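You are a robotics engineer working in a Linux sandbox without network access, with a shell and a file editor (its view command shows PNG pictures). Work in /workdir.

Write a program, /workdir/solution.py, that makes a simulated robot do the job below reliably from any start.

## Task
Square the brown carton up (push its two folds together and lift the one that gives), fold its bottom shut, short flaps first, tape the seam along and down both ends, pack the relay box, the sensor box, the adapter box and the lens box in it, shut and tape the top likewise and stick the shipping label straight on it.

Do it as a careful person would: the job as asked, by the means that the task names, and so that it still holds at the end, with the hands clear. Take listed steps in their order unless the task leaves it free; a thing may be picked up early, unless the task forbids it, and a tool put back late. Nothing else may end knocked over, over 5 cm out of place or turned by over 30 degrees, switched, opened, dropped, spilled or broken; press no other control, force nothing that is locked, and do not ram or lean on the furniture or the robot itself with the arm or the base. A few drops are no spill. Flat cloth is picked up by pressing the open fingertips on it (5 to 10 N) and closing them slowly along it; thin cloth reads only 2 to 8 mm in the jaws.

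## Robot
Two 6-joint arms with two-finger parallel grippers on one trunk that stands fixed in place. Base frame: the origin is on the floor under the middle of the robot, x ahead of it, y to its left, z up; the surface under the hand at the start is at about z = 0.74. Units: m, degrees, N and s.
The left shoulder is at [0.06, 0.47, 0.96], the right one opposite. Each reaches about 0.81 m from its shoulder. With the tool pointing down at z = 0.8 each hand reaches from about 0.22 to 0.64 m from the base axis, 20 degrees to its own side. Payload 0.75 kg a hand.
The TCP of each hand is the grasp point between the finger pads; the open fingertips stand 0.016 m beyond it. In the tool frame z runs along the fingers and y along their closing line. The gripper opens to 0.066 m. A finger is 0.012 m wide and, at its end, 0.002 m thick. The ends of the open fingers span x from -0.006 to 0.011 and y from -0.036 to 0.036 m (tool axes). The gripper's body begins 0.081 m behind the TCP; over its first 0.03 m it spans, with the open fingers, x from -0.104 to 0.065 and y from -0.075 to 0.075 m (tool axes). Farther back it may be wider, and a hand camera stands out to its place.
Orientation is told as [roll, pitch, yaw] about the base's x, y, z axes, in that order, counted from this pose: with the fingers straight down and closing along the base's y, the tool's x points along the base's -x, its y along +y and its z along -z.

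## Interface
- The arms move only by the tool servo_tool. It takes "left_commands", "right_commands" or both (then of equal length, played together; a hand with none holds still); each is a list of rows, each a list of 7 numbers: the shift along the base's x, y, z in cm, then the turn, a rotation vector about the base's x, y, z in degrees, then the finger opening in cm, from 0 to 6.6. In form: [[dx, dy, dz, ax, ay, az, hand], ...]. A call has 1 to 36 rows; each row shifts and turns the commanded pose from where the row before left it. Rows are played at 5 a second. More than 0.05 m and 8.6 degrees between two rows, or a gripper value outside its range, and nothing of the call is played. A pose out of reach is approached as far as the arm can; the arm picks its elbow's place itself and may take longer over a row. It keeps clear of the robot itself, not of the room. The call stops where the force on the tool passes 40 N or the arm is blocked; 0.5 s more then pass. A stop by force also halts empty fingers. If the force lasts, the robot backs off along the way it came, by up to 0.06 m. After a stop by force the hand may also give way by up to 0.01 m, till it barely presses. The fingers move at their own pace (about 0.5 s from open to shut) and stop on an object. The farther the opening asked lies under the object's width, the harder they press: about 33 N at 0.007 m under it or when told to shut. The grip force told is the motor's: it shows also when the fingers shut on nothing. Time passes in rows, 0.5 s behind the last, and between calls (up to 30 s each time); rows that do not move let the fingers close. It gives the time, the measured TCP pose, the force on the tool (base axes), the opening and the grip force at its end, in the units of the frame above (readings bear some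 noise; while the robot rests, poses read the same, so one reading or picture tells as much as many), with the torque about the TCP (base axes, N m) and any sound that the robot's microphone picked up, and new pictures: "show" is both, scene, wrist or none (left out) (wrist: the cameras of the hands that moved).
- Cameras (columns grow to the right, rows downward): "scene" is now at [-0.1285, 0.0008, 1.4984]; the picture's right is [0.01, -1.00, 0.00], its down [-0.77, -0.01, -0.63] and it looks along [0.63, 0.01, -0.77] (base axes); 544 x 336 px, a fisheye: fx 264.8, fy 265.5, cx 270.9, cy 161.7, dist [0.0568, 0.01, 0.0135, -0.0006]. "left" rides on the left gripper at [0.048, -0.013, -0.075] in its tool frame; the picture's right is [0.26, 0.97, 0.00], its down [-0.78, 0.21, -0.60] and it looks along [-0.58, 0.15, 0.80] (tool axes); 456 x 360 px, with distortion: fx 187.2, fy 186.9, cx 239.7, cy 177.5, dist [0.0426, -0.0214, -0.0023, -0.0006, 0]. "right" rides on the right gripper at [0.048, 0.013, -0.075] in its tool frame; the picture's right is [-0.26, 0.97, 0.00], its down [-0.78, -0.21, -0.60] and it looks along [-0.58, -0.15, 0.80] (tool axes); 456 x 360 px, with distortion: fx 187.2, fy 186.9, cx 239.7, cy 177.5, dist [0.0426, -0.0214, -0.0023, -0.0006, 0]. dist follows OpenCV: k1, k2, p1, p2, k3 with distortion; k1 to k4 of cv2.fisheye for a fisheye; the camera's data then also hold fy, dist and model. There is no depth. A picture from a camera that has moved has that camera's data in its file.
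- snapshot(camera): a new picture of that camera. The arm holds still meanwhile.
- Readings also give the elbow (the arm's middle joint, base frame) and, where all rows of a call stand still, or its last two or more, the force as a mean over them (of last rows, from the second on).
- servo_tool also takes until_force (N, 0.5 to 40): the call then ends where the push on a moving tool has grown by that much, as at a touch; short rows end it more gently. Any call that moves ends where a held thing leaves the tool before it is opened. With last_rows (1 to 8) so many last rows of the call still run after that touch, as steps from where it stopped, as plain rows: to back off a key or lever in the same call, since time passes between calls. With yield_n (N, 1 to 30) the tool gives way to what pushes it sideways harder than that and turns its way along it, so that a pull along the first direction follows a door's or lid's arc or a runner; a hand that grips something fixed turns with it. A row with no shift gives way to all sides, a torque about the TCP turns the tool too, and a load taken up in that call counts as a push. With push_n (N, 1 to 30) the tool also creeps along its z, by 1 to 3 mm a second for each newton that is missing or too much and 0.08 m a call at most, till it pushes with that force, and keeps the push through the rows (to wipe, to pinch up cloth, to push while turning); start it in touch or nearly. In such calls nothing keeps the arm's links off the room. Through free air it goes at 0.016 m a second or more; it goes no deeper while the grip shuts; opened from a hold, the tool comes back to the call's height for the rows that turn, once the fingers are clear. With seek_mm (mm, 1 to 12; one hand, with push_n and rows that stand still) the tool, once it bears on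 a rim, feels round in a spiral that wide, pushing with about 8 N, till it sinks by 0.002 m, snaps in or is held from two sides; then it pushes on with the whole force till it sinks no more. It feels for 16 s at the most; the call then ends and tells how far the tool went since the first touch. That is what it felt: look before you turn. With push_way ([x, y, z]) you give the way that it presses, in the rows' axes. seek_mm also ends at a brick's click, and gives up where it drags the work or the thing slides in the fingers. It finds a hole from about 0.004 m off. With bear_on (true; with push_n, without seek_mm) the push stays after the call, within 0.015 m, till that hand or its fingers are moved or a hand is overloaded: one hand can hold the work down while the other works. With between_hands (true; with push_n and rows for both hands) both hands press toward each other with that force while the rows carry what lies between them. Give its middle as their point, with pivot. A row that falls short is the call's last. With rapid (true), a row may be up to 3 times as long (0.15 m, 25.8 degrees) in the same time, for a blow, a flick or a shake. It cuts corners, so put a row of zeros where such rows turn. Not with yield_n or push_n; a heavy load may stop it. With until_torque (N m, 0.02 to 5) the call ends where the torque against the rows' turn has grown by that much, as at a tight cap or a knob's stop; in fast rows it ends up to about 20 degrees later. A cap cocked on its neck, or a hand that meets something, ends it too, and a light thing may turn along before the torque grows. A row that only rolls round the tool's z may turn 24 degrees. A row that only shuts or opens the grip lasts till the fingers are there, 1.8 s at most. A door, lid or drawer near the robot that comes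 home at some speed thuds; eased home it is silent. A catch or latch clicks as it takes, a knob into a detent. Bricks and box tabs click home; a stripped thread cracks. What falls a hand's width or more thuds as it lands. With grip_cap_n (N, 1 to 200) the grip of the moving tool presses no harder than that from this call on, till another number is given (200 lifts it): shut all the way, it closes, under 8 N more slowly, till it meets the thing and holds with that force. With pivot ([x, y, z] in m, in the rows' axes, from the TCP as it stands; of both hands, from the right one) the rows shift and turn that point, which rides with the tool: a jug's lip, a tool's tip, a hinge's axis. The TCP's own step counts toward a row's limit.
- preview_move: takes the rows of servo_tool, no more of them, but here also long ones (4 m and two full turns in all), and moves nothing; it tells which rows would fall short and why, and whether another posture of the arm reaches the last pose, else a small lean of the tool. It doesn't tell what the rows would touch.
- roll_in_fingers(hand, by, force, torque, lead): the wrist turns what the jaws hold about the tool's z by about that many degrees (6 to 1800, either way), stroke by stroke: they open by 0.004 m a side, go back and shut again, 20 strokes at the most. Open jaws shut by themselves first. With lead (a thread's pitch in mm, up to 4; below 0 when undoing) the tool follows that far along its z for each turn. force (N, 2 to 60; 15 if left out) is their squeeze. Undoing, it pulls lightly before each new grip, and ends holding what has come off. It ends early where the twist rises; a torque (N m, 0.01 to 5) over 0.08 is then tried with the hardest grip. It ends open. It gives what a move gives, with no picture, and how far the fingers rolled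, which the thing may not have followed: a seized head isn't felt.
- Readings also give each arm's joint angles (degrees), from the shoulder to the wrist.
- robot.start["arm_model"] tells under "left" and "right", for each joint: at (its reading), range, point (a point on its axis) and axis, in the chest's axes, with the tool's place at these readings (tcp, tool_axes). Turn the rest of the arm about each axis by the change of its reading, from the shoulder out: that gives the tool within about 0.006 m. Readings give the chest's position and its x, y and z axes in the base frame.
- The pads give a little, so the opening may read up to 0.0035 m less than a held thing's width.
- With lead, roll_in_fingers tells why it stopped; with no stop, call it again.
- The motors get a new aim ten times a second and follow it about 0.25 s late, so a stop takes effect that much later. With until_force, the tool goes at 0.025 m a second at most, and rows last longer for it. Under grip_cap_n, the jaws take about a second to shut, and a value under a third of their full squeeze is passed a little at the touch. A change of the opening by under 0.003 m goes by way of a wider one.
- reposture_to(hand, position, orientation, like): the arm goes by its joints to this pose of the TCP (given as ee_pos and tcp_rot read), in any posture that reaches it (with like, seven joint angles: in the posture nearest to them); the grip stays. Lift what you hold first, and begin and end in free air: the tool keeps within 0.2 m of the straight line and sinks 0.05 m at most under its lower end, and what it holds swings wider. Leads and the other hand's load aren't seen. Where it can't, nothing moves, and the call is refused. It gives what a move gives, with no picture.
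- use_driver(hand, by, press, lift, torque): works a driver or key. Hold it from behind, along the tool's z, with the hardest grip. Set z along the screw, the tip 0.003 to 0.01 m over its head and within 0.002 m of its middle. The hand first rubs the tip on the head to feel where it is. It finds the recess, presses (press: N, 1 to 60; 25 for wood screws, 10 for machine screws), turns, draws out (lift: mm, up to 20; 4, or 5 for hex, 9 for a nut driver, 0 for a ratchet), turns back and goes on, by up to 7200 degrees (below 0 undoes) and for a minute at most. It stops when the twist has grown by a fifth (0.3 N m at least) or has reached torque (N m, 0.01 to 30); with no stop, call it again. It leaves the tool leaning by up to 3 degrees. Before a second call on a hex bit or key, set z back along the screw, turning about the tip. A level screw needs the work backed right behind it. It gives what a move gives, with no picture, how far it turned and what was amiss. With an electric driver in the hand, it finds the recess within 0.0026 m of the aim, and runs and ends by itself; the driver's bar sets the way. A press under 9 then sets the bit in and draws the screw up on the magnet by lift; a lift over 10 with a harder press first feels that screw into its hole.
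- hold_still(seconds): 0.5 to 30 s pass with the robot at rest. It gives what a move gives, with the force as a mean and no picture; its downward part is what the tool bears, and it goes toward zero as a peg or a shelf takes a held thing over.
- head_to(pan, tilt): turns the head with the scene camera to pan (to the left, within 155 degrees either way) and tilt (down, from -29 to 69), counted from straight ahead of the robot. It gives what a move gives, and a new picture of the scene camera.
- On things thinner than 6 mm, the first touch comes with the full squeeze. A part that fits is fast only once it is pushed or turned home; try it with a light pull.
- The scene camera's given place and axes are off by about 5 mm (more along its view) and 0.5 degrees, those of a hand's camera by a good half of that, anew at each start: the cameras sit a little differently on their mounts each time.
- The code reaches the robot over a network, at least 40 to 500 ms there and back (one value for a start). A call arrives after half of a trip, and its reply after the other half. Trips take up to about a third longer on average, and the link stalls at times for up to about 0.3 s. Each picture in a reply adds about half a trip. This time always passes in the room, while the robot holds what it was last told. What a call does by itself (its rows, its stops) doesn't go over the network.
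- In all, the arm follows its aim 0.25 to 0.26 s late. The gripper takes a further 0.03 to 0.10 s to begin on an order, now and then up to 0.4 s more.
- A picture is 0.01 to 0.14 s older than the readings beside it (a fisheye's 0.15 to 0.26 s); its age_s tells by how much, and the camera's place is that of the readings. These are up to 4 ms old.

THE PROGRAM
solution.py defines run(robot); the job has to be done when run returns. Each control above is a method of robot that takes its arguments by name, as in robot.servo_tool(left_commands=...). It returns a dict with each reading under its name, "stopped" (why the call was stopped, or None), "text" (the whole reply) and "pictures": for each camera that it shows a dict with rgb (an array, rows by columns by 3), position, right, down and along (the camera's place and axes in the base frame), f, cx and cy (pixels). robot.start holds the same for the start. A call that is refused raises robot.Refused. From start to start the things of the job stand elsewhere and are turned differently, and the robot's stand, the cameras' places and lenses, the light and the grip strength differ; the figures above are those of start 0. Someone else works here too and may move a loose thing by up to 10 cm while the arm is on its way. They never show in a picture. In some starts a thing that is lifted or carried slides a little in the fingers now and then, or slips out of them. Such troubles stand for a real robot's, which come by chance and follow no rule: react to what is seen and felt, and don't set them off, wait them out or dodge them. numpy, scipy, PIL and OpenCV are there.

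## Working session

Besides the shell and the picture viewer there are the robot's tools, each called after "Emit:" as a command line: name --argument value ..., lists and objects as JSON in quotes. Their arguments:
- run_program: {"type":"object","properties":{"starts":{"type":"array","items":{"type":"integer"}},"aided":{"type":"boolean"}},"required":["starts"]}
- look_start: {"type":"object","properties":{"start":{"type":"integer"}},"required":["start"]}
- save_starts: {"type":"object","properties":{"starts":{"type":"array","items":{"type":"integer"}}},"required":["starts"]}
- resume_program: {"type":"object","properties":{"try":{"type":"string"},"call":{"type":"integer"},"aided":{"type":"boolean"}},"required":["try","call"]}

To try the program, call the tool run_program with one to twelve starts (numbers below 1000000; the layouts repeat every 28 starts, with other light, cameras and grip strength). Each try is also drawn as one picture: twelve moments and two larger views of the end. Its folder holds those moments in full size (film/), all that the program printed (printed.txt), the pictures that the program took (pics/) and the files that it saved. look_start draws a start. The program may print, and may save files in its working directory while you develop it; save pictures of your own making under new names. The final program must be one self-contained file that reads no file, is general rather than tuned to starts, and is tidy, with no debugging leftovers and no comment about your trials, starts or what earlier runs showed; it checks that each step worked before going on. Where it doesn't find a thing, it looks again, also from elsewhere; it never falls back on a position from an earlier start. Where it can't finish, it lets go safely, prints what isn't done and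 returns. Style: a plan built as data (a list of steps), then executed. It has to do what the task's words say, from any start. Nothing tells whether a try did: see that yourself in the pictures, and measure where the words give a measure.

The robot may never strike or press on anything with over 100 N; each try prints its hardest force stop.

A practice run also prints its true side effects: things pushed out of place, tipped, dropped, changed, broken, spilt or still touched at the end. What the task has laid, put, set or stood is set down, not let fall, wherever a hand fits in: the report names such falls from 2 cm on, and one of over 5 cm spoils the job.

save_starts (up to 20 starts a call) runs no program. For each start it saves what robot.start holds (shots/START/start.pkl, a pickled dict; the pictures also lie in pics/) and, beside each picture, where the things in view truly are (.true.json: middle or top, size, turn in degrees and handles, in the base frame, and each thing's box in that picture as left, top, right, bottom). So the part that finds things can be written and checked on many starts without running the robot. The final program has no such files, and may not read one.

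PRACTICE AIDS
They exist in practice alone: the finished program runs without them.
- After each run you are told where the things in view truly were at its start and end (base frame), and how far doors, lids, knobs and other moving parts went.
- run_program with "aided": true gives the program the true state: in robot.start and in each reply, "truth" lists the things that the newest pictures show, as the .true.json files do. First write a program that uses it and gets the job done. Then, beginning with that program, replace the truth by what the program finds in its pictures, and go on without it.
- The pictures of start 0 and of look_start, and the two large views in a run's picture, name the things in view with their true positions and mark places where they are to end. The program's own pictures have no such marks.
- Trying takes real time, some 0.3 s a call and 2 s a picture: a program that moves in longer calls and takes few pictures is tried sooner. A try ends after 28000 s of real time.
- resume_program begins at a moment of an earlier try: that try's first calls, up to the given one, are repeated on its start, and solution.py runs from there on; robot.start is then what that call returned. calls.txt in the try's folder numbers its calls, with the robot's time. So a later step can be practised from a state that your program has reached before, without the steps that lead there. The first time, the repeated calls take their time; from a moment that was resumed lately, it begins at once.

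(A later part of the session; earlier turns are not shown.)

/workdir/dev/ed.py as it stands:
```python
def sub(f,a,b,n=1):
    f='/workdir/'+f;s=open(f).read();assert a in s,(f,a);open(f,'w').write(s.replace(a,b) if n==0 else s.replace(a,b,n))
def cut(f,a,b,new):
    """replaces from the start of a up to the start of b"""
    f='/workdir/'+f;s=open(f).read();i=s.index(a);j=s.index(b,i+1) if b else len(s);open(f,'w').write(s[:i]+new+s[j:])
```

Emit:
run_program --starts '[22,0,1,4,5,6,9,13]' --aided true

```text
start 22: the program ran to its end; ended at 114 s after 59 calls; force stops 0; side effects: ship carton is still touched; ship carton right is still touched; ship carton left is still touched; picture: runs/042_start22/film.png
truly, at the start (base frame, m): brown carton middle [0.41, 0.03, 0.742], turned -90.0 degrees; relay box middle [0.47, 0.22, 0.755], turned 3.0 degrees; brown carton inside top [0.365, 0.03, 0.818], turned -90.0 degrees; sensor box middle [0.335, 0.22, 0.756], turned -2.0 degrees; adapter box middle [0.605, 0.08, 0.757], turned -86.0 degrees; lens box middle [0.595, 0.21, 0.762], turned -5.0 degrees; shipping label middle [0.635, -0.115, 0.815], turned -90.0 degrees; brown carton back bottom flap middle [0.321, -0.12, 0.751], turned to 0.0 degrees (shut 90.0, open 0.0); brown carton back wall middle [0.41, -0.12, 0.751], turned to 178.0 degrees (shut 90.0, open 0.0); brown carton front bottom flap middle [0.321, 0.03, 0.742], turned to 0.0 degrees (shut 90.0, open 0.0); brown carton left bottom flap middle [0.325, 0.06, 0.748], turned to 0.0 degrees (shut 90.0, open 0.0); brown carton back top flap middle [0.499, -0.12, 0.751], turned to 0.0 degrees (shut 90.0, open 0.0); brown carton left wall middle [0.41, 0.06, 0.748], turned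 to 2.0 degrees (shut 90.0, open 0.0); brown carton front top flap middle [0.499, 0.03, 0.742], turned to 0.0 degrees (shut 90.0, open 0.0); brown carton left top flap middle [0.495, 0.06, 0.748], turned to 0.0 degrees (shut 90.0, open 0.0); red tape gun middle [0.459, -0.313, 0.769], turned 5.0 degrees
truly, at the end (base frame, m): relay box middle [0.47, 0.22, 0.755], turned 3.0 degrees; brown carton inside top [0.35, 0.04, 0.835], turned -91.0 degrees; sensor box middle [0.335, 0.22, 0.756], turned -2.0 degrees; adapter box middle [0.605, 0.08, 0.757], turned -86.0 degrees; lens box middle [0.595, 0.21, 0.762], turned -5.0 degrees; shipping label middle [0.635, -0.115, 0.815], turned -90.0 degrees; brown carton left wall middle [0.396, 0.057, 0.761], turned to 2.0 degrees (shut 90.0, open 0.0); brown carton right wall middle [0.393, -0.151, 0.793], turned to 2.0 degrees (shut 90.0, open 0.0); brown carton left top flap middle [0.481, 0.056, 0.762], turned to 0.0 degrees (shut 90.0, open 0.0); brown carton back wall middle [0.393, -0.12, 0.794], turned to 178.0 degrees (shut 90.0, open 0.0); brown carton right top flap middle [0.478, -0.152, 0.794], turned to -0.0 degrees (shut 90.0, open 0.0); brown carton right bottom flap middle [0.308, -0.149, 0.792], turned to 0.0 degrees (shut 90.0, open 0.0); brown carton left bottom flap middle [0.311, 0.058, 0.76], turned to -0.0 degrees (shut 90.0, open 0.0); red tape gun middle [0.459, -0.313, 0.769], turned 5.0 degrees; brown carton front top flap middle [0.485, 0.025, 0.761], turned to 0.1 degrees (shut 90.0, open 0.0); brown carton back top flap middle [0.482, -0.121, 0.795], turned to 0.0 degrees (shut 90.0, open 0.0)
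truly, parts that move: brown carton back bottom flap turns from 90 (shut) to 0 (open) degrees: 0 at the start, 0 to 0 on the way, 0 at the end; brown carton back wall turns from 90 (shut) to 0 (open) degrees: 178 at the start, 178 to 178 on the way, 178 at the end; brown carton front bottom flap turns from 90 (shut) to 0 (open) degrees: 0 at the start, 0 to 0.1 on the way, 0.1 at the end; brown carton left bottom flap turns from 90 (shut) to 0 (open) degrees: 0 at the start, 0 to 0 on the way, -0 at the end; brown carton back top flap turns from 90 (shut) to 0 (open) degrees: 0 at the start, 0 to 0 on the way, 0 at the end; brown carton left wall turns from 90 (shut) to 0 (open) degrees: 2 at the start, 2 to 2 on the way, 2 at the end; brown carton front top flap turns from 90 (shut) to 0 (open) degrees: 0 at the start, 0 to 0.1 on the way, 0.1 at the end; brown carton left top flap turns from 90 (shut) to 0 (open) degrees: 0 at the start, 0 to 0 on the way, 0 at the end
Stopped: the fold did not give. Not done: square the carton up; stand it bottom up; fold the short bottom flaps; fold the long bottom flaps; tape the bottom seam from one end; turn the carton a quarter round; turn it another quarter; tape the bottom seam from the other end; put the tape gun down; turn the carton upright; spread the long top flaps; pack the relay box; pack the sensor box; draw the lens box near; pack the adapter box; pack the lens box; fold the short top flaps; fold the long top flaps; tape the top seam from one end; turn the carton a quarter round; turn it another quarter; tape the top seam from the other end; put the tape gun back; make room for the label; take the label; stick the label on; clear the hands.

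start 0: the program ran to its end; ended at 121 s after 60 calls; force stops 1, the hardest at 40 N; side effects: ship carton right is still touched; ship carton left is still touched; picture: runs/042_start0/film.png
truly, at the start (base frame, m): brown carton middle [0.381, 0.029, 0.742], turned -77.0 degrees; relay box middle [0.463, 0.218, 0.755], turned 30.0 degrees; brown carton inside top [0.338, 0.019, 0.818], turned -77.0 degrees; sensor box middle [0.338, 0.2, 0.756], turned 4.0 degrees; adapter box middle [0.638, 0.064, 0.757], turned -84.0 degrees; lens box middle [0.594, 0.232, 0.762], turned -28.0 degrees; shipping label middle [0.624, -0.143, 0.815], turned -77.0 degrees; brown carton back bottom flap middle [0.327, -0.137, 0.751], turned to 0.0 degrees (shut 90.0, open 0.0); brown carton back wall middle [0.414, -0.118, 0.751], turned to 178.0 degrees (shut 90.0, open 0.0); brown carton front bottom flap middle [0.294, 0.009, 0.742], turned to 0.0 degrees (shut 90.0, open 0.0); brown carton left bottom flap middle [0.292, 0.04, 0.748], turned to 0.0 degrees (shut 90.0, open 0.0); brown carton back top flap middle [0.5, -0.098, 0.751], turned to 0.0 degrees (shut 90.0, open 0.0); brown carton left wall middle [0.375, 0.058, 0.748], turned to 2.0 degrees (shut 90.0, open 0.0); brown carton front top flap middle [0.468, 0.048, 0.742], turned to 0.0 degrees (shut 90.0, open 0.0); red tape gun middle [0.429, -0.308, 0.769], turned 6.0 degrees; brown carton left top flap middle [0.458, 0.076, 0.748], turned to 0.0 degrees (shut 90.0, open 0.0)
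truly, at the end (base frame, m): brown carton middle [0.393, 0.011, 0.771], turned -89.0 degrees; relay box middle [0.463, 0.218, 0.755], turned 30.0 degrees; brown carton inside top [0.347, 0.03, 0.844], turned -89.0 degrees; sensor box middle [0.338, 0.2, 0.756], turned 4.0 degrees; adapter box middle [0.638, 0.064, 0.757], turned -84.0 degrees; lens box middle [0.594, 0.232, 0.762], turned -28.0 degrees; shipping label middle [0.624, -0.143, 0.815], turned -77.0 degrees; brown carton left wall middle [0.393, 0.042, 0.769], turned to 2.0 degrees (shut 90.0, open 0.0); brown carton right wall middle [0.396, -0.162, 0.821], turned to 2.0 degrees (shut 90.0, open 0.0); brown carton left top flap middle [0.478, 0.043, 0.771], turned to 0.0 degrees (shut 90.0, open 0.0); brown carton back wall middle [0.395, -0.131, 0.82], turned to 178.0 degrees (shut 90.0, open 0.0); brown carton right top flap middle [0.481, -0.16, 0.823], turned to -0.0 degrees (shut 90.0, open 0.0); brown carton right bottom flap middle [0.311, -0.163, 0.82], turned to 0.0 degrees (shut 90.0, open 0.0); brown carton left bottom flap middle [0.308, 0.04, 0.768], turned to 0.0 degrees (shut 90.0, open 0.0); brown carton front top flap middle [0.482, 0.013, 0.772], turned to 0.0 degrees (shut 90.0, open 0.0); red tape gun middle [0.45, -0.322, 0.769], turned 3.0 degrees
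truly, parts that move: brown carton back bottom flap turns from 90 (shut) to 0 (open) degrees: 0 at the start, 0 to 0 on the way, 0 at the end; brown carton back wall turns from 90 (shut) to 0 (open) degrees: 178 at the start, 178 to 178 on the way, 178 at the end; brown carton front bottom flap turns from 90 (shut) to 0 (open) degrees: 0 at the start, 0 to 0.1 on the way, 0.1 at the end; brown carton left bottom flap turns from 90 (shut) to 0 (open) degrees: 0 at the start, 0 to 0 on the way, 0 at the end; brown carton back top flap turns from 90 (shut) to 0 (open) degrees: 0 at the start, 0 to 0 on the way, 0 at the end; brown carton left wall turns from 90 (shut) to 0 (open) degrees: 2 at the start, 2 to 2 on the way, 2 at the end; brown carton front top flap turns from 90 (shut) to 0 (open) degrees: 0 at the start, 0 to 0 on the way, 0 at the end; brown carton left top flap turns from 90 (shut) to 0 (open) degrees: 0 at the start, 0 to 0 on the way, 0 at the end
Stopped: a move was stopped (stopped in row 6 (left hand): the force on the tool passed its limit at 40 N (the readings are from after the stop); the commanded pose is now the measured one). Not done: square the carton up; stand it bottom up; fold the short bottom flaps; fold the long bottom flaps; tape the bottom seam from one end; turn the carton a quarter round; turn it another quarter; tape the bottom seam from the other end; put the tape gun down; turn the carton upright; spread the long top flaps; pack the relay box; pack the sensor box; draw the lens box near; pack the adapter box; pack the lens box; fold the short top flaps; fold the long top flaps; tape the top seam from one end; turn the carton a quarter round; turn it another quarter; tape the top seam from the other end; put the tape gun back; make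 room for the label; take the label; stick the label on; clear the hands.

start 1: the program ran to its end; ended at 110 s after 54 calls; force stops 0; side effects: ship carton is still touched; ship carton right is still touched; ship carton left is still touched; picture: runs/042_start1/film.png
truly, at the start (base frame, m): brown carton middle [0.417, 0.009, 0.742], turned -88.0 degrees; relay box middle [0.459, 0.214, 0.755], turned 2.0 degrees; brown carton inside top [0.373, 0.007, 0.818], turned -88.0 degrees; sensor box middle [0.342, 0.193, 0.756], turned -12.0 degrees; adapter box middle [0.65, 0.117, 0.757], turned -81.0 degrees; lens box middle [0.608, 0.206, 0.762], turned -7.0 degrees; shipping label middle [0.631, -0.11, 0.815], turned -80.0 degrees; brown carton back bottom flap middle [0.333, -0.144, 0.751], turned to 0.0 degrees (shut 90.0, open 0.0); brown carton back wall middle [0.422, -0.141, 0.751], turned to 178.0 degrees (shut 90.0, open 0.0); brown carton front bottom flap middle [0.328, 0.006, 0.742], turned to 0.0 degrees (shut 90.0, open 0.0); brown carton left bottom flap middle [0.331, 0.036, 0.748], turned to 0.0 degrees (shut 90.0, open 0.0); brown carton left wall middle [0.416, 0.039, 0.748], turned to 2.0 degrees (shut 90.0, open 0.0); brown carton back top flap middle [0.511, -0.138, 0.751], turned to 0.0 degrees (shut 90.0, open 0.0); brown carton front top flap middle [0.506, 0.012, 0.742], turned to 0.0 degrees (shut 90.0, open 0.0); brown carton left top flap middle [0.501, 0.042, 0.748], turned to 0.0 degrees (shut 90.0, open 0.0); red tape gun middle [0.416, -0.311, 0.769], turned 4.0 degrees
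truly, at the end (base frame, m): brown carton middle [0.408, 0.041, 0.76], turned -103.0 degrees; relay box middle [0.46, 0.214, 0.755], turned 2.0 degrees; brown carton inside top [0.367, 0.063, 0.836], turned -103.0 degrees; sensor box middle [0.342, 0.193, 0.756], turned -12.0 degrees; adapter box middle [0.65, 0.117, 0.757], turned -81.0 degrees; lens box middle [0.608, 0.206, 0.762], turned -7.0 degrees; shipping label middle [0.631, -0.11, 0.815], turned -80.0 degrees; brown carton left wall middle [0.415, 0.071, 0.761], turned to 2.0 degrees (shut 90.0, open 0.0); brown carton right wall middle [0.368, -0.132, 0.793], turned to 2.0 degrees (shut 90.0, open 0.0); brown carton left top flap middle [0.498, 0.052, 0.761], turned to 0.0 degrees (shut 90.0, open 0.0); brown carton back wall middle [0.375, -0.102, 0.794], turned to 178.0 degrees (shut 90.0, open 0.0); brown carton right top flap middle [0.451, -0.151, 0.793], turned to -0.0 degrees (shut 90.0, open 0.0); brown carton right bottom flap middle [0.285, -0.113, 0.793], turned to 0.0 degrees (shut 90.0, open 0.0); brown carton left bottom flap middle [0.332, 0.09, 0.761], turned to 0.0 degrees (shut 90.0, open 0.0); brown carton front top flap middle [0.494, 0.021, 0.76], turned to 0.1 degrees (shut 90.0, open 0.0); red tape gun middle [0.416, -0.311, 0.769], turned 4.0 degrees
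truly, parts that move: brown carton back bottom flap turns from 90 (shut) to 0 (open) degrees: 0 at the start, 0 to 0 on the way, 0 at the end; brown carton back wall turns from 90 (shut) to 0 (open) degrees: 178 at the start, 178 to 178 on the way, 178 at the end; brown carton front bottom flap turns from 90 (shut) to 0 (open) degrees: 0 at the start, 0 to 0.1 on the way, 0.1 at the end; brown carton left bottom flap turns from 90 (shut) to 0 (open) degrees: 0 at the start, 0 to 0 on the way, 0 at the end; brown carton left wall turns from 90 (shut) to 0 (open) degrees: 2 at the start, 2 to 2 on the way, 2 at the end; brown carton back top flap turns from 90 (shut) to 0 (open) degrees: 0 at the start, 0 to 0 on the way, 0 at the end; brown carton front top flap turns from 90 (shut) to 0 (open) degrees: 0 at the start, 0 to 0.1 on the way, 0.1 at the end; brown carton left top flap turns from 90 (shut) to 0 (open) degrees: 0 at the start, 0 to 0 on the way, 0 at the end
Stopped: the fold did not give. Not done: square the carton up; stand it bottom up; fold the short bottom flaps; fold the long bottom flaps; tape the bottom seam from one end; turn the carton a quarter round; turn it another quarter; tape the bottom seam from the other end; put the tape gun down; turn the carton upright; spread the long top flaps; pack the relay box; pack the sensor box; draw the lens box near; pack the adapter box; pack the lens box; fold the short top flaps; fold the long top flaps; tape the top seam from one end; turn the carton a quarter round; turn it another quarter; tape the top seam from the other end; put the tape gun back; make room for the label; take the label; stick the label on; clear the hands.

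start 4: the program ran to its end; ended at 19 s after 8 calls; force stops 1, the hardest at 40 N; side effects: none; picture: runs/042_start4/film.png
truly, at the start (base frame, m): brown carton middle [0.345, 0.023, 0.742], turned -81.0 degrees; relay box middle [0.482, 0.182, 0.755], turned 3.0 degrees; brown carton inside top [0.301, 0.016, 0.818], turned -81.0 degrees; sensor box middle [0.356, 0.232, 0.756], turned 0.0 degrees; adapter box middle [0.606, 0.094, 0.757], turned -72.0 degrees; lens box middle [0.643, 0.211, 0.762], turned 10.0 degrees; shipping label middle [0.659, -0.119, 0.815], turned -70.0 degrees; brown carton back wall middle [0.368, -0.125, 0.751], turned to 178.0 degrees (shut 90.0, open 0.0); brown carton back bottom flap middle [0.28, -0.139, 0.751], turned to 0.0 degrees (shut 90.0, open 0.0); brown carton left wall middle [0.341, 0.053, 0.748], turned to 2.0 degrees (shut 90.0, open 0.0); brown carton back top flap middle [0.456, -0.112, 0.751], turned to 0.0 degrees (shut 90.0, open 0.0); brown carton front bottom flap middle [0.257, 0.009, 0.742], turned to 0.0 degrees (shut 90.0, open 0.0); brown carton left bottom flap middle [0.257, 0.04, 0.748], turned to 0.0 degrees (shut 90.0, open 0.0); brown carton left top flap middle [0.425, 0.066, 0.748], turned to 0.0 degrees (shut 90.0, open 0.0); brown carton front top flap middle [0.433, 0.036, 0.742], turned to 0.0 degrees (shut 90.0, open 0.0); red tape gun middle [0.451, -0.302, 0.769], turned 9.0 degrees
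truly, at the end (base frame, m): relay box middle [0.482, 0.182, 0.755], turned 3.0 degrees; brown carton inside top [0.301, 0.016, 0.818], turned -81.0 degrees; sensor box middle [0.356, 0.232, 0.756], turned 0.0 degrees; adapter box middle [0.606, 0.094, 0.757], turned -72.0 degrees; lens box middle [0.643, 0.211, 0.762], turned 10.0 degrees; shipping label middle [0.659, -0.119, 0.815], turned -70.0 degrees; brown carton left bottom flap middle [0.257, 0.04, 0.748], turned to 0.0 degrees (shut 90.0, open 0.0); brown carton front bottom flap middle [0.257, 0.009, 0.742], turned to 0.0 degrees (shut 90.0, open 0.0); brown carton left wall middle [0.341, 0.053, 0.748], turned to 2.0 degrees (shut 90.0, open 0.0); brown carton back bottom flap middle [0.28, -0.139, 0.751], turned to 0.0 degrees (shut 90.0, open 0.0); brown carton right bottom flap middle [0.289, -0.168, 0.744], turned to -0.0 degrees (shut 90.0, open 0.0); brown carton back wall middle [0.368, -0.125, 0.751], turned to 178.0 degrees (shut 90.0, open 0.0); brown carton left top flap middle [0.425, 0.066, 0.748], turned to 0.0 degrees (shut 90.0, open 0.0); brown carton front top flap middle [0.433, 0.036, 0.742], turned to 0.0 degrees (shut 90.0, open 0.0); brown carton right wall middle [0.373, -0.155, 0.744], turned to 2.0 degrees (shut 90.0, open 0.0); brown carton back top flap middle [0.456, -0.112, 0.751], turned to 0.0 degrees (shut 90.0, open 0.0)
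truly, parts that move: brown carton back wall turns from 90 (shut) to 0 (open) degrees: 178 at the start, 178 to 178 on the way, 178 at the end; brown carton back bottom flap turns from 90 (shut) to 0 (open) degrees: 0 at the start, 0 to 0 on the way, 0 at the end; brown carton left wall turns from 90 (shut) to 0 (open) degrees: 2 at the start, 2 to 2 on the way, 2 at the end; brown carton back top flap turns from 90 (shut) to 0 (open) degrees: 0 at the start, 0 to 0 on the way, 0 at the end; brown carton front bottom flap turns from 90 (shut) to 0 (open) degrees: 0 at the start, 0 to 0 on the way, 0 at the end; brown carton left bottom flap turns from 90 (shut) to 0 (open) degrees: 0 at the start, 0 to 0 on the way, 0 at the end; brown carton left top flap turns from 90 (shut) to 0 (open) degrees: 0 at the start, 0 to 0 on the way, 0 at the end; brown carton front top flap turns from 90 (shut) to 0 (open) degrees: 0 at the start, 0 to 0 on the way, 0 at the end
Stopped: a move was stopped (stopped in row 18 (left hand): the force on the tool passed its limit at 40 N (the readings are from after the stop) (hand on the robot's body); the commanded pose is now the measured one). Not done: calibrate the arms and cameras; find the things; square the carton up; stand it bottom up; fold the short bottom flaps; fold the long bottom flaps; tape the bottom seam from one end; turn the carton a quarter round; turn it another quarter; tape the bottom seam from the other end; put the tape gun down; turn the carton upright; spread the long top flaps; pack the relay box; pack the sensor box; draw the lens box near; pack the adapter box; pack the lens box; fold the short top flaps; fold the long top flaps; tape the top seam from one end; turn the carton a quarter round; turn it another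 quarter; tape the top seam from the other end; put the tape gun back; make room for the label; take the label; stick the label on; clear the hands.

start 5: the program ran to its end; ended at 19 s after 8 calls; force stops 1, the hardest at 40 N; side effects: none; picture: runs/042_start5/film.png
truly, at the start (base frame, m): brown carton middle [0.402, 0.022, 0.742], turned -109.0 degrees; relay box middle [0.474, 0.197, 0.755], turned -1.0 degrees; brown carton inside top [0.36, 0.036, 0.818], turned -109.0 degrees; sensor box middle [0.35, 0.23, 0.756], turned 15.0 degrees; adapter box middle [0.632, 0.107, 0.757], turned -60.0 degrees; lens box middle [0.623, 0.21, 0.762], turned 23.0 degrees; shipping label middle [0.672, -0.107, 0.815], turned -105.0 degrees; brown carton back bottom flap middle [0.269, -0.091, 0.751], turned to 0.0 degrees (shut 90.0, open 0.0); brown carton back wall middle [0.353, -0.12, 0.751], turned to 178.0 degrees (shut 90.0, open 0.0); brown carton back top flap middle [0.437, -0.149, 0.751], turned to 0.0 degrees (shut 90.0, open 0.0); brown carton front bottom flap middle [0.318, 0.051, 0.742], turned to 0.0 degrees (shut 90.0, open 0.0); brown carton left bottom flap middle [0.332, 0.078, 0.748], turned to 0.0 degrees (shut 90.0, open 0.0); brown carton left wall middle [0.412, 0.05, 0.748], turned to 2.0 degrees (shut 90.0, open 0.0); brown carton front top flap middle [0.486, -0.008, 0.742], turned to 0.0 degrees (shut 90.0, open 0.0); brown carton left top flap middle [0.492, 0.022, 0.748], turned to 0.0 degrees (shut 90.0, open 0.0); red tape gun middle [0.464, -0.293, 0.769], turned 2.0 degrees
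truly, at the end (base frame, m): relay box middle [0.474, 0.197, 0.755], turned -1.0 degrees; sensor box middle [0.35, 0.23, 0.756], turned 15.0 degrees; adapter box middle [0.632, 0.107, 0.757], turned -60.0 degrees; lens box middle [0.623, 0.21, 0.762], turned 23.0 degrees; shipping label middle [0.672, -0.107, 0.815], turned -105.0 degrees; brown carton front bottom flap middle [0.318, 0.051, 0.742], turned to 0.0 degrees (shut 90.0, open 0.0); brown carton left bottom flap middle [0.332, 0.078, 0.748], turned to 0.0 degrees (shut 90.0, open 0.0); brown carton back bottom flap middle [0.269, -0.091, 0.751], turned to 0.0 degrees (shut 90.0, open 0.0); brown carton right bottom flap middle [0.263, -0.121, 0.744], turned to -0.0 degrees (shut 90.0, open 0.0); brown carton left wall middle [0.412, 0.05, 0.748], turned to 2.0 degrees (shut 90.0, open 0.0); brown carton back wall middle [0.353, -0.12, 0.751], turned to 178.0 degrees (shut 90.0, open 0.0); brown carton right wall middle [0.343, -0.149, 0.744], turned to 2.0 degrees (shut 90.0, open 0.0); brown carton front top flap middle [0.486, -0.008, 0.742], turned to 0.0 degrees (shut 90.0, open 0.0); brown carton left top flap middle [0.492, 0.022, 0.748], turned to 0.0 degrees (shut 90.0, open 0.0); brown carton back top flap middle [0.437, -0.149, 0.751], turned to 0.0 degrees (shut 90.0, open 0.0); brown carton right top flap middle [0.423, -0.176, 0.744], turned to -0.0 degrees (shut 90.0, open 0.0)
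truly, parts that move: brown carton back bottom flap turns from 90 (shut) to 0 (open) degrees: 0 at the start, 0 to 0 on the way, 0 at the end; brown carton back wall turns from 90 (shut) to 0 (open) degrees: 178 at the start, 178 to 178 on the way, 178 at the end; brown carton back top flap turns from 90 (shut) to 0 (open) degrees: 0 at the start, 0 to 0 on the way, 0 at the end; brown carton front bottom flap turns from 90 (shut) to 0 (open) degrees: 0 at the start, 0 to 0 on the way, 0 at the end; brown carton left bottom flap turns from 90 (shut) to 0 (open) degrees: 0 at the start, 0 to 0 on the way, 0 at the end; brown carton left wall turns from 90 (shut) to 0 (open) degrees: 2 at the start, 2 to 2 on the way, 2 at the end; brown carton front top flap turns from 90 (shut) to 0 (open) degrees: 0 at the start, 0 to 0 on the way, 0 at the end; brown carton left top flap turns from 90 (shut) to 0 (open) degrees: 0 at the start, 0 to 0 on the way, 0 at the end
Stopped: a move was stopped (stopped in row 21 (left hand): the force on the tool passed its limit at 40 N (the readings are from after the stop) (hand on the robot's body); the commanded pose is now the measured one). Not done: calibrate the arms and cameras; find the things; square the carton up; stand it bottom up; fold the short bottom flaps; fold the long bottom flaps; tape the bottom seam from one end; turn the carton a quarter round; turn it another quarter; tape the bottom seam from the other end; put the tape gun down; turn the carton upright; spread the long top flaps; pack the relay box; pack the sensor box; draw the lens box near; pack the adapter box; pack the lens box; fold the short top flaps; fold the long top flaps; tape the top seam from one end; turn the carton a quarter round; turn it another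 quarter; tape the top seam from the other end; put the tape gun back; make room for the label; take the label; stick the label on; clear the hands.

start 6: the program ran to its end; ended at 108 s after 54 calls; force stops 0; side effects: ship carton is still touched; ship carton right is still touched; ship carton left is still touched; picture: runs/042_start6/film.png
truly, at the start (base frame, m): brown carton middle [0.405, 0.027, 0.742], turned -103.0 degrees; relay box middle [0.461, 0.19, 0.755], turned 6.0 degrees; brown carton inside top [0.362, 0.037, 0.818], turned -103.0 degrees; sensor box middle [0.334, 0.202, 0.756], turned -26.0 degrees; adapter box middle [0.654, 0.118, 0.757], turned -85.0 degrees; lens box middle [0.567, 0.222, 0.762], turned 6.0 degrees; shipping label middle [0.609, -0.105, 0.815], turned -76.0 degrees; brown carton back wall middle [0.371, -0.119, 0.751], turned to 178.0 degrees (shut 90.0, open 0.0); brown carton back bottom flap middle [0.285, -0.099, 0.751], turned to 0.0 degrees (shut 90.0, open 0.0); brown carton back top flap middle [0.458, -0.139, 0.751], turned to 0.0 degrees (shut 90.0, open 0.0); brown carton front bottom flap middle [0.318, 0.047, 0.742], turned to 0.0 degrees (shut 90.0, open 0.0); brown carton left wall middle [0.412, 0.056, 0.748], turned to 2.0 degrees (shut 90.0, open 0.0); brown carton left bottom flap middle [0.329, 0.075, 0.748], turned to 0.0 degrees (shut 90.0, open 0.0); brown carton front top flap middle [0.492, 0.007, 0.742], turned to 0.0 degrees (shut 90.0, open 0.0); brown carton left top flap middle [0.495, 0.037, 0.748], turned to 0.0 degrees (shut 90.0, open 0.0); red tape gun middle [0.475, -0.295, 0.769], turned 1.0 degrees
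truly, at the end (base frame, m): relay box middle [0.464, 0.19, 0.755], turned 8.0 degrees; brown carton inside top [0.339, 0.037, 0.835], turned -86.0 degrees; sensor box middle [0.335, 0.205, 0.756], turned -24.0 degrees; adapter box middle [0.654, 0.118, 0.757], turned -85.0 degrees; lens box middle [0.567, 0.222, 0.762], turned 6.0 degrees; shipping label middle [0.609, -0.105, 0.815], turned -76.0 degrees; brown carton left wall middle [0.382, 0.059, 0.761], turned to 2.0 degrees (shut 90.0, open 0.0); brown carton right wall middle [0.396, -0.149, 0.792], turned to 2.0 degrees (shut 90.0, open 0.0); brown carton left top flap middle [0.466, 0.064, 0.761], turned to 0.0 degrees (shut 90.0, open 0.0); brown carton back wall middle [0.394, -0.118, 0.794], turned to 178.0 degrees (shut 90.0, open 0.0); brown carton right top flap middle [0.481, -0.143, 0.792], turned to 0.0 degrees (shut 90.0, open 0.0); brown carton left bottom flap middle [0.297, 0.053, 0.761], turned to 0.0 degrees (shut 90.0, open 0.0); brown carton right bottom flap middle [0.311, -0.155, 0.792], turned to 0.0 degrees (shut 90.0, open 0.0); red tape gun middle [0.477, -0.296, 0.769], turned 0.0 degrees; brown carton front top flap middle [0.472, 0.034, 0.759], turned to 0.1 degrees (shut 90.0, open 0.0); brown carton back top flap middle [0.483, -0.112, 0.793], turned to -0.0 degrees (shut 90.0, open 0.0)
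truly, parts that move: brown carton back wall turns from 90 (shut) to 0 (open) degrees: 178 at the start, 178 to 178 on the way, 178 at the end; brown carton back bottom flap turns from 90 (shut) to 0 (open) degrees: 0 at the start, 0 to 0 on the way, 0 at the end; brown carton back top flap turns from 90 (shut) to 0 (open) degrees: 0 at the start, 0 to 0 on the way, -0 at the end; brown carton front bottom flap turns from 90 (shut) to 0 (open) degrees: 0 at the start, 0 to 0.1 on the way, 0.1 at the end; brown carton left wall turns from 90 (shut) to 0 (open) degrees: 2 at the start, 2 to 2 on the way, 2 at the end; brown carton left bottom flap turns from 90 (shut) to 0 (open) degrees: 0 at the start, 0 to 0 on the way, 0 at the end; brown carton front top flap turns from 90 (shut) to 0 (open) degrees: 0 at the start, 0 to 0.1 on the way, 0.1 at the end; brown carton left top flap turns from 90 (shut) to 0 (open) degrees: 0 at the start, 0 to 0 on the way, 0 at the end
Stopped: the fold did not give. Not done: square the carton up; stand it bottom up; fold the short bottom flaps; fold the long bottom flaps; tape the bottom seam from one end; turn the carton a quarter round; turn it another quarter; tape the bottom seam from the other end; put the tape gun down; turn the carton upright; spread the long top flaps; pack the relay box; pack the sensor box; draw the lens box near; pack the adapter box; pack the lens box; fold the short top flaps; fold the long top flaps; tape the top seam from one end; turn the carton a quarter round; turn it another quarter; tape the top seam from the other end; put the tape gun back; make room for the label; take the label; stick the label on; clear the hands.

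start 9: the program ran to its end; ended at 109 s after 53 calls; force stops 1, the hardest at 40 N; side effects: none; picture: runs/042_start9/film.png
truly, at the start (base frame, m): brown carton middle [0.377, 0.022, 0.742], turned -77.0 degrees; relay box middle [0.49, 0.222, 0.755], turned 8.0 degrees; brown carton inside top [0.333, 0.011, 0.818], turned -77.0 degrees; sensor box middle [0.309, 0.203, 0.756], turned 8.0 degrees; adapter box middle [0.557, 0.122, 0.757], turned -63.0 degrees; lens box middle [0.652, 0.203, 0.762], turned 20.0 degrees; shipping label middle [0.619, -0.11, 0.815], turned -69.0 degrees; brown carton back bottom flap middle [0.325, -0.145, 0.751], turned to 0.0 degrees (shut 90.0, open 0.0); brown carton back wall middle [0.412, -0.124, 0.751], turned to 178.0 degrees (shut 90.0, open 0.0); brown carton front bottom flap middle [0.29, 0.001, 0.742], turned to 0.0 degrees (shut 90.0, open 0.0); brown carton left bottom flap middle [0.287, 0.031, 0.748], turned to 0.0 degrees (shut 90.0, open 0.0); brown carton left wall middle [0.37, 0.051, 0.748], turned to 2.0 degrees (shut 90.0, open 0.0); brown carton back top flap middle [0.498, -0.103, 0.751], turned to 0.0 degrees (shut 90.0, open 0.0); brown carton left top flap middle [0.452, 0.071, 0.748], turned to 0.0 degrees (shut 90.0, open 0.0); brown carton front top flap middle [0.463, 0.043, 0.742], turned to 0.0 degrees (shut 90.0, open 0.0); red tape gun middle [0.501, -0.289, 0.769], turned 4.0 degrees
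truly, at the end (base frame, m): brown carton middle [0.385, 0.026, 0.742], turned -86.0 degrees; relay box middle [0.49, 0.222, 0.755], turned 8.0 degrees; brown carton inside top [0.34, 0.023, 0.818], turned -86.0 degrees; sensor box middle [0.309, 0.203, 0.756], turned 8.0 degrees; adapter box middle [0.557, 0.122, 0.757], turned -63.0 degrees; lens box middle [0.652, 0.203, 0.762], turned 20.0 degrees; shipping label middle [0.619, -0.11, 0.815], turned -69.0 degrees; brown carton right wall middle [0.398, -0.153, 0.744], turned to 2.0 degrees (shut 90.0, open 0.0); brown carton left wall middle [0.382, 0.056, 0.748], turned to 2.0 degrees (shut 90.0, open 0.0); brown carton back wall middle [0.396, -0.123, 0.751], turned to 178.0 degrees (shut 90.0, open 0.0); brown carton right top flap middle [0.483, -0.147, 0.744], turned to 0.0 degrees (shut 90.0, open 0.0); brown carton left top flap middle [0.467, 0.063, 0.748], turned to 0.0 degrees (shut 90.0, open 0.0); red tape gun middle [0.501, -0.289, 0.769], turned 4.0 degrees; brown carton right bottom flap middle [0.314, -0.16, 0.744], turned to 0.0 degrees (shut 90.0, open 0.0); brown carton left bottom flap middle [0.298, 0.05, 0.748], turned to 0.0 degrees (shut 90.0, open 0.0); brown carton back top flap middle [0.485, -0.116, 0.751], turned to 0.0 degrees (shut 90.0, open 0.0)
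truly, parts that move: brown carton back bottom flap turns from 90 (shut) to 0 (open) degrees: 0 at the start, 0 to 0 on the way, 0 at the end; brown carton back wall turns from 90 (shut) to 0 (open) degrees: 178 at the start, 178 to 178 on the way, 178 at the end; brown carton front bottom flap turns from 90 (shut) to 0 (open) degrees: 0 at the start, 0 to 0 on the way, 0 at the end; brown carton left bottom flap turns from 90 (shut) to 0 (open) degrees: 0 at the start, 0 to 0 on the way, 0 at the end; brown carton left wall turns from 90 (shut) to 0 (open) degrees: 2 at the start, 2 to 2 on the way, 2 at the end; brown carton back top flap turns from 90 (shut) to 0 (open) degrees: 0 at the start, 0 to 0 on the way, 0 at the end; brown carton left top flap turns from 90 (shut) to 0 (open) degrees: 0 at the start, 0 to 0 on the way, 0 at the end; brown carton front top flap turns from 90 (shut) to 0 (open) degrees: 0 at the start, 0 to 0 on the way, 0 at the end
Stopped: a move was stopped (stopped in row 10 (left hand): the force on the tool passed its limit at 40 N (the readings are from after the stop); the commanded pose is now the measured one). Not done: square the carton up; stand it bottom up; fold the short bottom flaps; fold the long bottom flaps; tape the bottom seam from one end; turn the carton a quarter round; turn it another quarter; tape the bottom seam from the other end; put the tape gun down; turn the carton upright; spread the long top flaps; pack the relay box; pack the sensor box; draw the lens box near; pack the adapter box; pack the lens box; fold the short top flaps; fold the long top flaps; tape the top seam from one end; turn the carton a quarter round; turn it another quarter; tape the top seam from the other end; put the tape gun back; make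 room for the label; take the label; stick the label on; clear the hands.

start 13: the program ran to its end; ended at 116 s after 53 calls; force stops 1, the hardest at 40 N; side effects: none; picture: runs/042_start13/film.png
truly, at the start (base frame, m): brown carton middle [0.393, -0.01, 0.742], turned -106.0 degrees; relay box middle [0.492, 0.216, 0.755], turned -7.0 degrees; brown carton inside top [0.35, 0.003, 0.818], turned -106.0 degrees; sensor box middle [0.348, 0.227, 0.756], turned 8.0 degrees; adapter box middle [0.62, 0.094, 0.757], turned -114.0 degrees; lens box middle [0.628, 0.215, 0.762], turned -10.0 degrees; shipping label middle [0.621, -0.07, 0.815], turned -104.0 degrees; brown carton back wall middle [0.351, -0.153, 0.751], turned to 178.0 degrees (shut 90.0, open 0.0); brown carton back bottom flap middle [0.266, -0.128, 0.751], turned to 0.0 degrees (shut 90.0, open 0.0); brown carton back top flap middle [0.436, -0.178, 0.751], turned to 0.0 degrees (shut 90.0, open 0.0); brown carton left bottom flap middle [0.32, 0.043, 0.748], turned to 0.0 degrees (shut 90.0, open 0.0); brown carton front bottom flap middle [0.308, 0.016, 0.742], turned to 0.0 degrees (shut 90.0, open 0.0); brown carton left wall middle [0.402, 0.019, 0.748], turned to 2.0 degrees (shut 90.0, open 0.0); brown carton front top flap middle [0.478, -0.035, 0.742], turned to 0.0 degrees (shut 90.0, open 0.0); brown carton left top flap middle [0.483, -0.005, 0.748], turned to 0.0 degrees (shut 90.0, open 0.0); red tape gun middle [0.468, -0.29, 0.769], turned 3.0 degrees
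truly, at the end (base frame, m): relay box middle [0.492, 0.216, 0.755], turned -7.0 degrees; brown carton inside top [0.348, 0.037, 0.818], turned -91.0 degrees; sensor box middle [0.348, 0.227, 0.756], turned 8.0 degrees; adapter box middle [0.62, 0.094, 0.757], turned -114.0 degrees; lens box middle [0.628, 0.215, 0.762], turned -10.0 degrees; shipping label middle [0.621, -0.07, 0.815], turned -104.0 degrees; brown carton right wall middle [0.39, -0.144, 0.744], turned to 2.0 degrees (shut 90.0, open 0.0); brown carton left wall middle [0.393, 0.067, 0.748], turned to 2.0 degrees (shut 90.0, open 0.0); brown carton back wall middle [0.39, -0.113, 0.751], turned to 178.0 degrees (shut 90.0, open 0.0); brown carton right top flap middle [0.475, -0.145, 0.745], turned to 0.7 degrees (shut 90.0, open 0.0); brown carton left top flap middle [0.478, 0.065, 0.748], turned to 0.0 degrees (shut 90.0, open 0.0); brown carton right bottom flap middle [0.305, -0.142, 0.744], turned to 0.1 degrees (shut 90.0, open 0.0); brown carton left bottom flap middle [0.308, 0.068, 0.748], turned to 0.0 degrees (shut 90.0, open 0.0); red tape gun middle [0.496, -0.282, 0.769], turned -8.0 degrees; brown carton back top flap middle [0.479, -0.115, 0.752], turned to -1.1 degrees (shut 90.0, open 0.0); brown carton front top flap middle [0.481, 0.035, 0.742], turned to 0.1 degrees (shut 90.0, open 0.0)
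truly, parts that move: brown carton back wall turns from 90 (shut) to 0 (open) degrees: 178 at the start, 178 to 178 on the way, 178 at the end; brown carton back bottom flap turns from 90 (shut) to 0 (open) degrees: 0 at the start, 0 to 0 on the way, 0 at the end; brown carton back top flap turns from 90 (shut) to 0 (open) degrees: 0 at the start, -1.1 to 0 on the way, -1.1 at the end; brown carton left bottom flap turns from 90 (shut) to 0 (open) degrees: 0 at the start, 0 to 0 on the way, 0 at the end; brown carton front bottom flap turns from 90 (shut) to 0 (open) degrees: 0 at the start, 0 to 0.1 on the way, 0.1 at the end; brown carton left wall turns from 90 (shut) to 0 (open) degrees: 2 at the start, 2 to 2 on the way, 2 at the end; brown carton front top flap turns from 90 (shut) to 0 (open) degrees: 0 at the start, 0 to 0.1 on the way, 0.1 at the end; brown carton left top flap turns from 90 (shut) to 0 (open) degrees: 0 at the start, 0 to 0 on the way, 0 at the end
Stopped: a move was stopped (stopped in row 9 (left hand): the force on the tool passed its limit at 40 N (the readings are from after the stop); the commanded pose is now the measured one). Not done: square the carton up; stand it bottom up; fold the short bottom flaps; fold the long bottom flaps; tape the bottom seam from one end; turn the carton a quarter round; turn it another quarter; tape the bottom seam from the other end; put the tape gun down; turn the carton upright; spread the long top flaps; pack the relay box; pack the sensor box; draw the lens box near; pack the adapter box; pack the lens box; fold the short top flaps; fold the long top flaps; tape the top seam from one end; turn the carton a quarter round; turn it another quarter; tape the top seam from the other end; put the tape gun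 back; make room for the label; take the label; stick the label on; clear the hands.
```

```bash
cd /workdir; for s in 22 9 13 4; do echo "-- $s"; cut -c1-160 runs/042_start$s/log.txt | sed 's/ bb:.*//' | head -24; done
```

```text
-- 22
#0 == calibrate the arms and cameras t=0 15:31:41
#4   see carton (406.0 -41.5 740.0 y0.8) q0.90 n169 
#37   see carton (405.9 -41.5 740.0 y0.8) q0.91 n171 
#37 adjust [-0.04 -0.15  0.06  0.09  0.32  0.16  0.37  0.26 -0.05 -1.71  0.31 -1.84] [ 1.4 -0.9  2.6 -0.5  0.  -0.   1.6  0.9  2.5 -0.2  0.  -0.   0.7 -0.3  0.6
#37 == find the things t=80 15:33:36
#38   see carton (409.3 -44.8 740.0 y0.3) q0.92 n169 
#39   see tape gun (604.5 -351.1 769.0 y4.5) q0.94 n90 err [1. 0.] -0
#40   see label (635.3 -114.6 815.0 y-0.3) q1.00 n78 err [0. 0.] -0
#41   see relay box (469.7 218.6 740.0 y3.3) q0.79 n37 err [-0. -1.] 0
#42   see sensor box (334.8 218.7 740.0 y-1.9) q0.85 n45 err [-0. -1.] 0
#43   see adapter box (603.1 79.4 740.0 y-86.3) q0.80 n40 err [-2. -1.] -0
#44   see lens box (594.5 209.1 740.0 y-3.6) q0.85 n34 err [-0. -1.] 1
#44 == square the carton up t=80 15:33:54
#47   see carton (409.0 -44.5 740.0 y0.5) q0.88 n136 
#49   see carton (393.8 -51.7 740.0 y-0.1) q0.93 n143 
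#52   see carton (393.8 -51.6 740.0 y-0.0) q0.96 n147 
#54   see carton (392.8 -52.1 740.0 y-0.5) q0.95 n144 
#57   see carton (392.6 -52.2 740.0 y-0.6) q0.98 n182 
#59 flat/opened 76 61 2.0
#59 TROUBLE the fold did not give
#59 END t=114 15:34:47
-- 9
#0 == calibrate the arms and cameras t=0 15:31:41
#4   see carton (396.3 -50.9 740.0 y13.9) q0.92 n266 
#37   see carton (396.2 -50.8 740.0 y13.9) q0.91 n263 
#37 adjust [-0.21 -0.17  0.47  0.41 -0.24 -2.79 -0.15  0.04 -0.11  1.    0.24  7.25] [ 0.8 -1.7 -5.1  0.  -0.1 -0.1 -0.2 -2.3  1.2  0.2  0.1  0.1  0.9  1.5  1.7
#37 == find the things t=83 15:33:39
#38   see carton (393.2 -50.8 740.0 y13.6) q0.91 n241 
#39   see tape gun (645.1 -329.9 769.0 y3.6) q0.94 n97 err [-0. -0.] -0
#40   see label (617.0 -110.5 815.0 y20.5) q0.96 n78 err [-2. -1.] -1
#41   see relay box (490.8 220.3 740.0 y7.0) q0.61 n31 err [ 1. -2.] -1
#42   see sensor box (310.2 202.1 740.0 y7.2) q0.65 n36 err [ 1. -1.] -1
#43   see adapter box (557.1 121.1 740.0 y-63.5) q0.89 n39 err [ 0. -1.] -0
#44   see lens box (651.9 201.7 740.0 y18.7) q0.70 n28 err [-0. -1.] -1
#44 == square the carton up t=83 15:33:59
#47   see carton (393.0 -50.2 740.0 y13.9) q0.88 n218 
#49   see carton (389.5 -47.8 740.0 y4.8) q0.88 n135 
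#52   see carton (389.6 -48.3 740.0 y4.5) q0.86 n161  bt:0 bw:178 lb:0 lt:0 lw:2 rb:0 rt:0 rw:2
#53   ! ['stopped in row 10 (left hand): the force on the tool passed its limit at 40 N (the readings are from after the stop); the commanded pose is now the me
#53 TROUBLE a move was stopped (stopped in row 10 (left hand): the force on the tool passed its limit at 40 N (the readings are from after the stop); the comman
#53 END t=109 15:34:31
-- 13
#0 == calibrate the arms and cameras t=0 15:32:18
#4   see carton (379.0 -79.6 740.0 y-15.7) q0.88 n156 
#37   see carton (379.0 -79.5 740.0 y-15.7) q0.88 n157 
#37 adjust [-0.4  -0.17 -0.02  2.57 -0.05  2.19  0.3   0.49 -0.34 -3.01  2.    1.66] [-1.3  0.7 -0.5  0.1 -0.1 -0.1  0.2  0.7 -4.6 -0.2  0.   0.   1.2  2.  -3.8
#37 == find the things t=88 15:34:12
#38   see carton (369.8 -85.7 740.0 y-16.2) q0.88 n158 
#39   see tape gun (608.6 -338.5 769.0 y2.0) q0.84 n82 err [-3. -4.] -1
#40   see label (615.4 -75.2 815.0 y-14.0) q1.00 n80 err [-6. -5.] 0
#41   see relay box (490.1 208.0 740.0 y-7.1) q0.86 n44 err [-2. -8.] -0
#42   see sensor box (348.7 219.9 740.0 y7.5) q0.64 n34 err [ 1. -7.] -1
#43   see adapter box (616.3 87.1 740.0 y65.2) q0.88 n36 err [-4. -7.] -1
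#44   see lens box (623.6 206.8 740.0 y-9.4) q0.92 n36 err [-4. -8.] 1
#44 == square the carton up t=88 15:34:35
#47   see carton (369.9 -85.4 740.0 y-16.0) q0.91 n130 
#49   see carton (389.7 -42.5 740.0 y-0.3) q0.93 n143 
#52   see carton (389.2 -43.1 740.0 y-0.8) q0.97 n179 
#53   ! ['stopped in row 9 (left hand): the force on the tool passed its limit at 40 N (the readings are from after the stop); the commanded pose is now the mea
#53 TROUBLE a move was stopped (stopped in row 9 (left hand): the force on the tool passed its limit at 40 N (the readings are from after the stop); the command
#53 END t=116 15:35:07
-- 4
#0 == calibrate the arms and cameras t=0 15:31:42
#4   see carton (357.0 -41.4 740.0 y9.3) q0.85 n157 
#8   ! ["stopped in row 18 (left hand): the force on the tool passed its limit at 40 N (the readings are from after the stop) (hand on the robot's body); the c"
#8 TROUBLE a move was stopped (stopped in row 18 (left hand): the force on the tool passed its limit at 40 N (the readings are from after the stop) (hand on the
#8 END t=19 15:32:13
```

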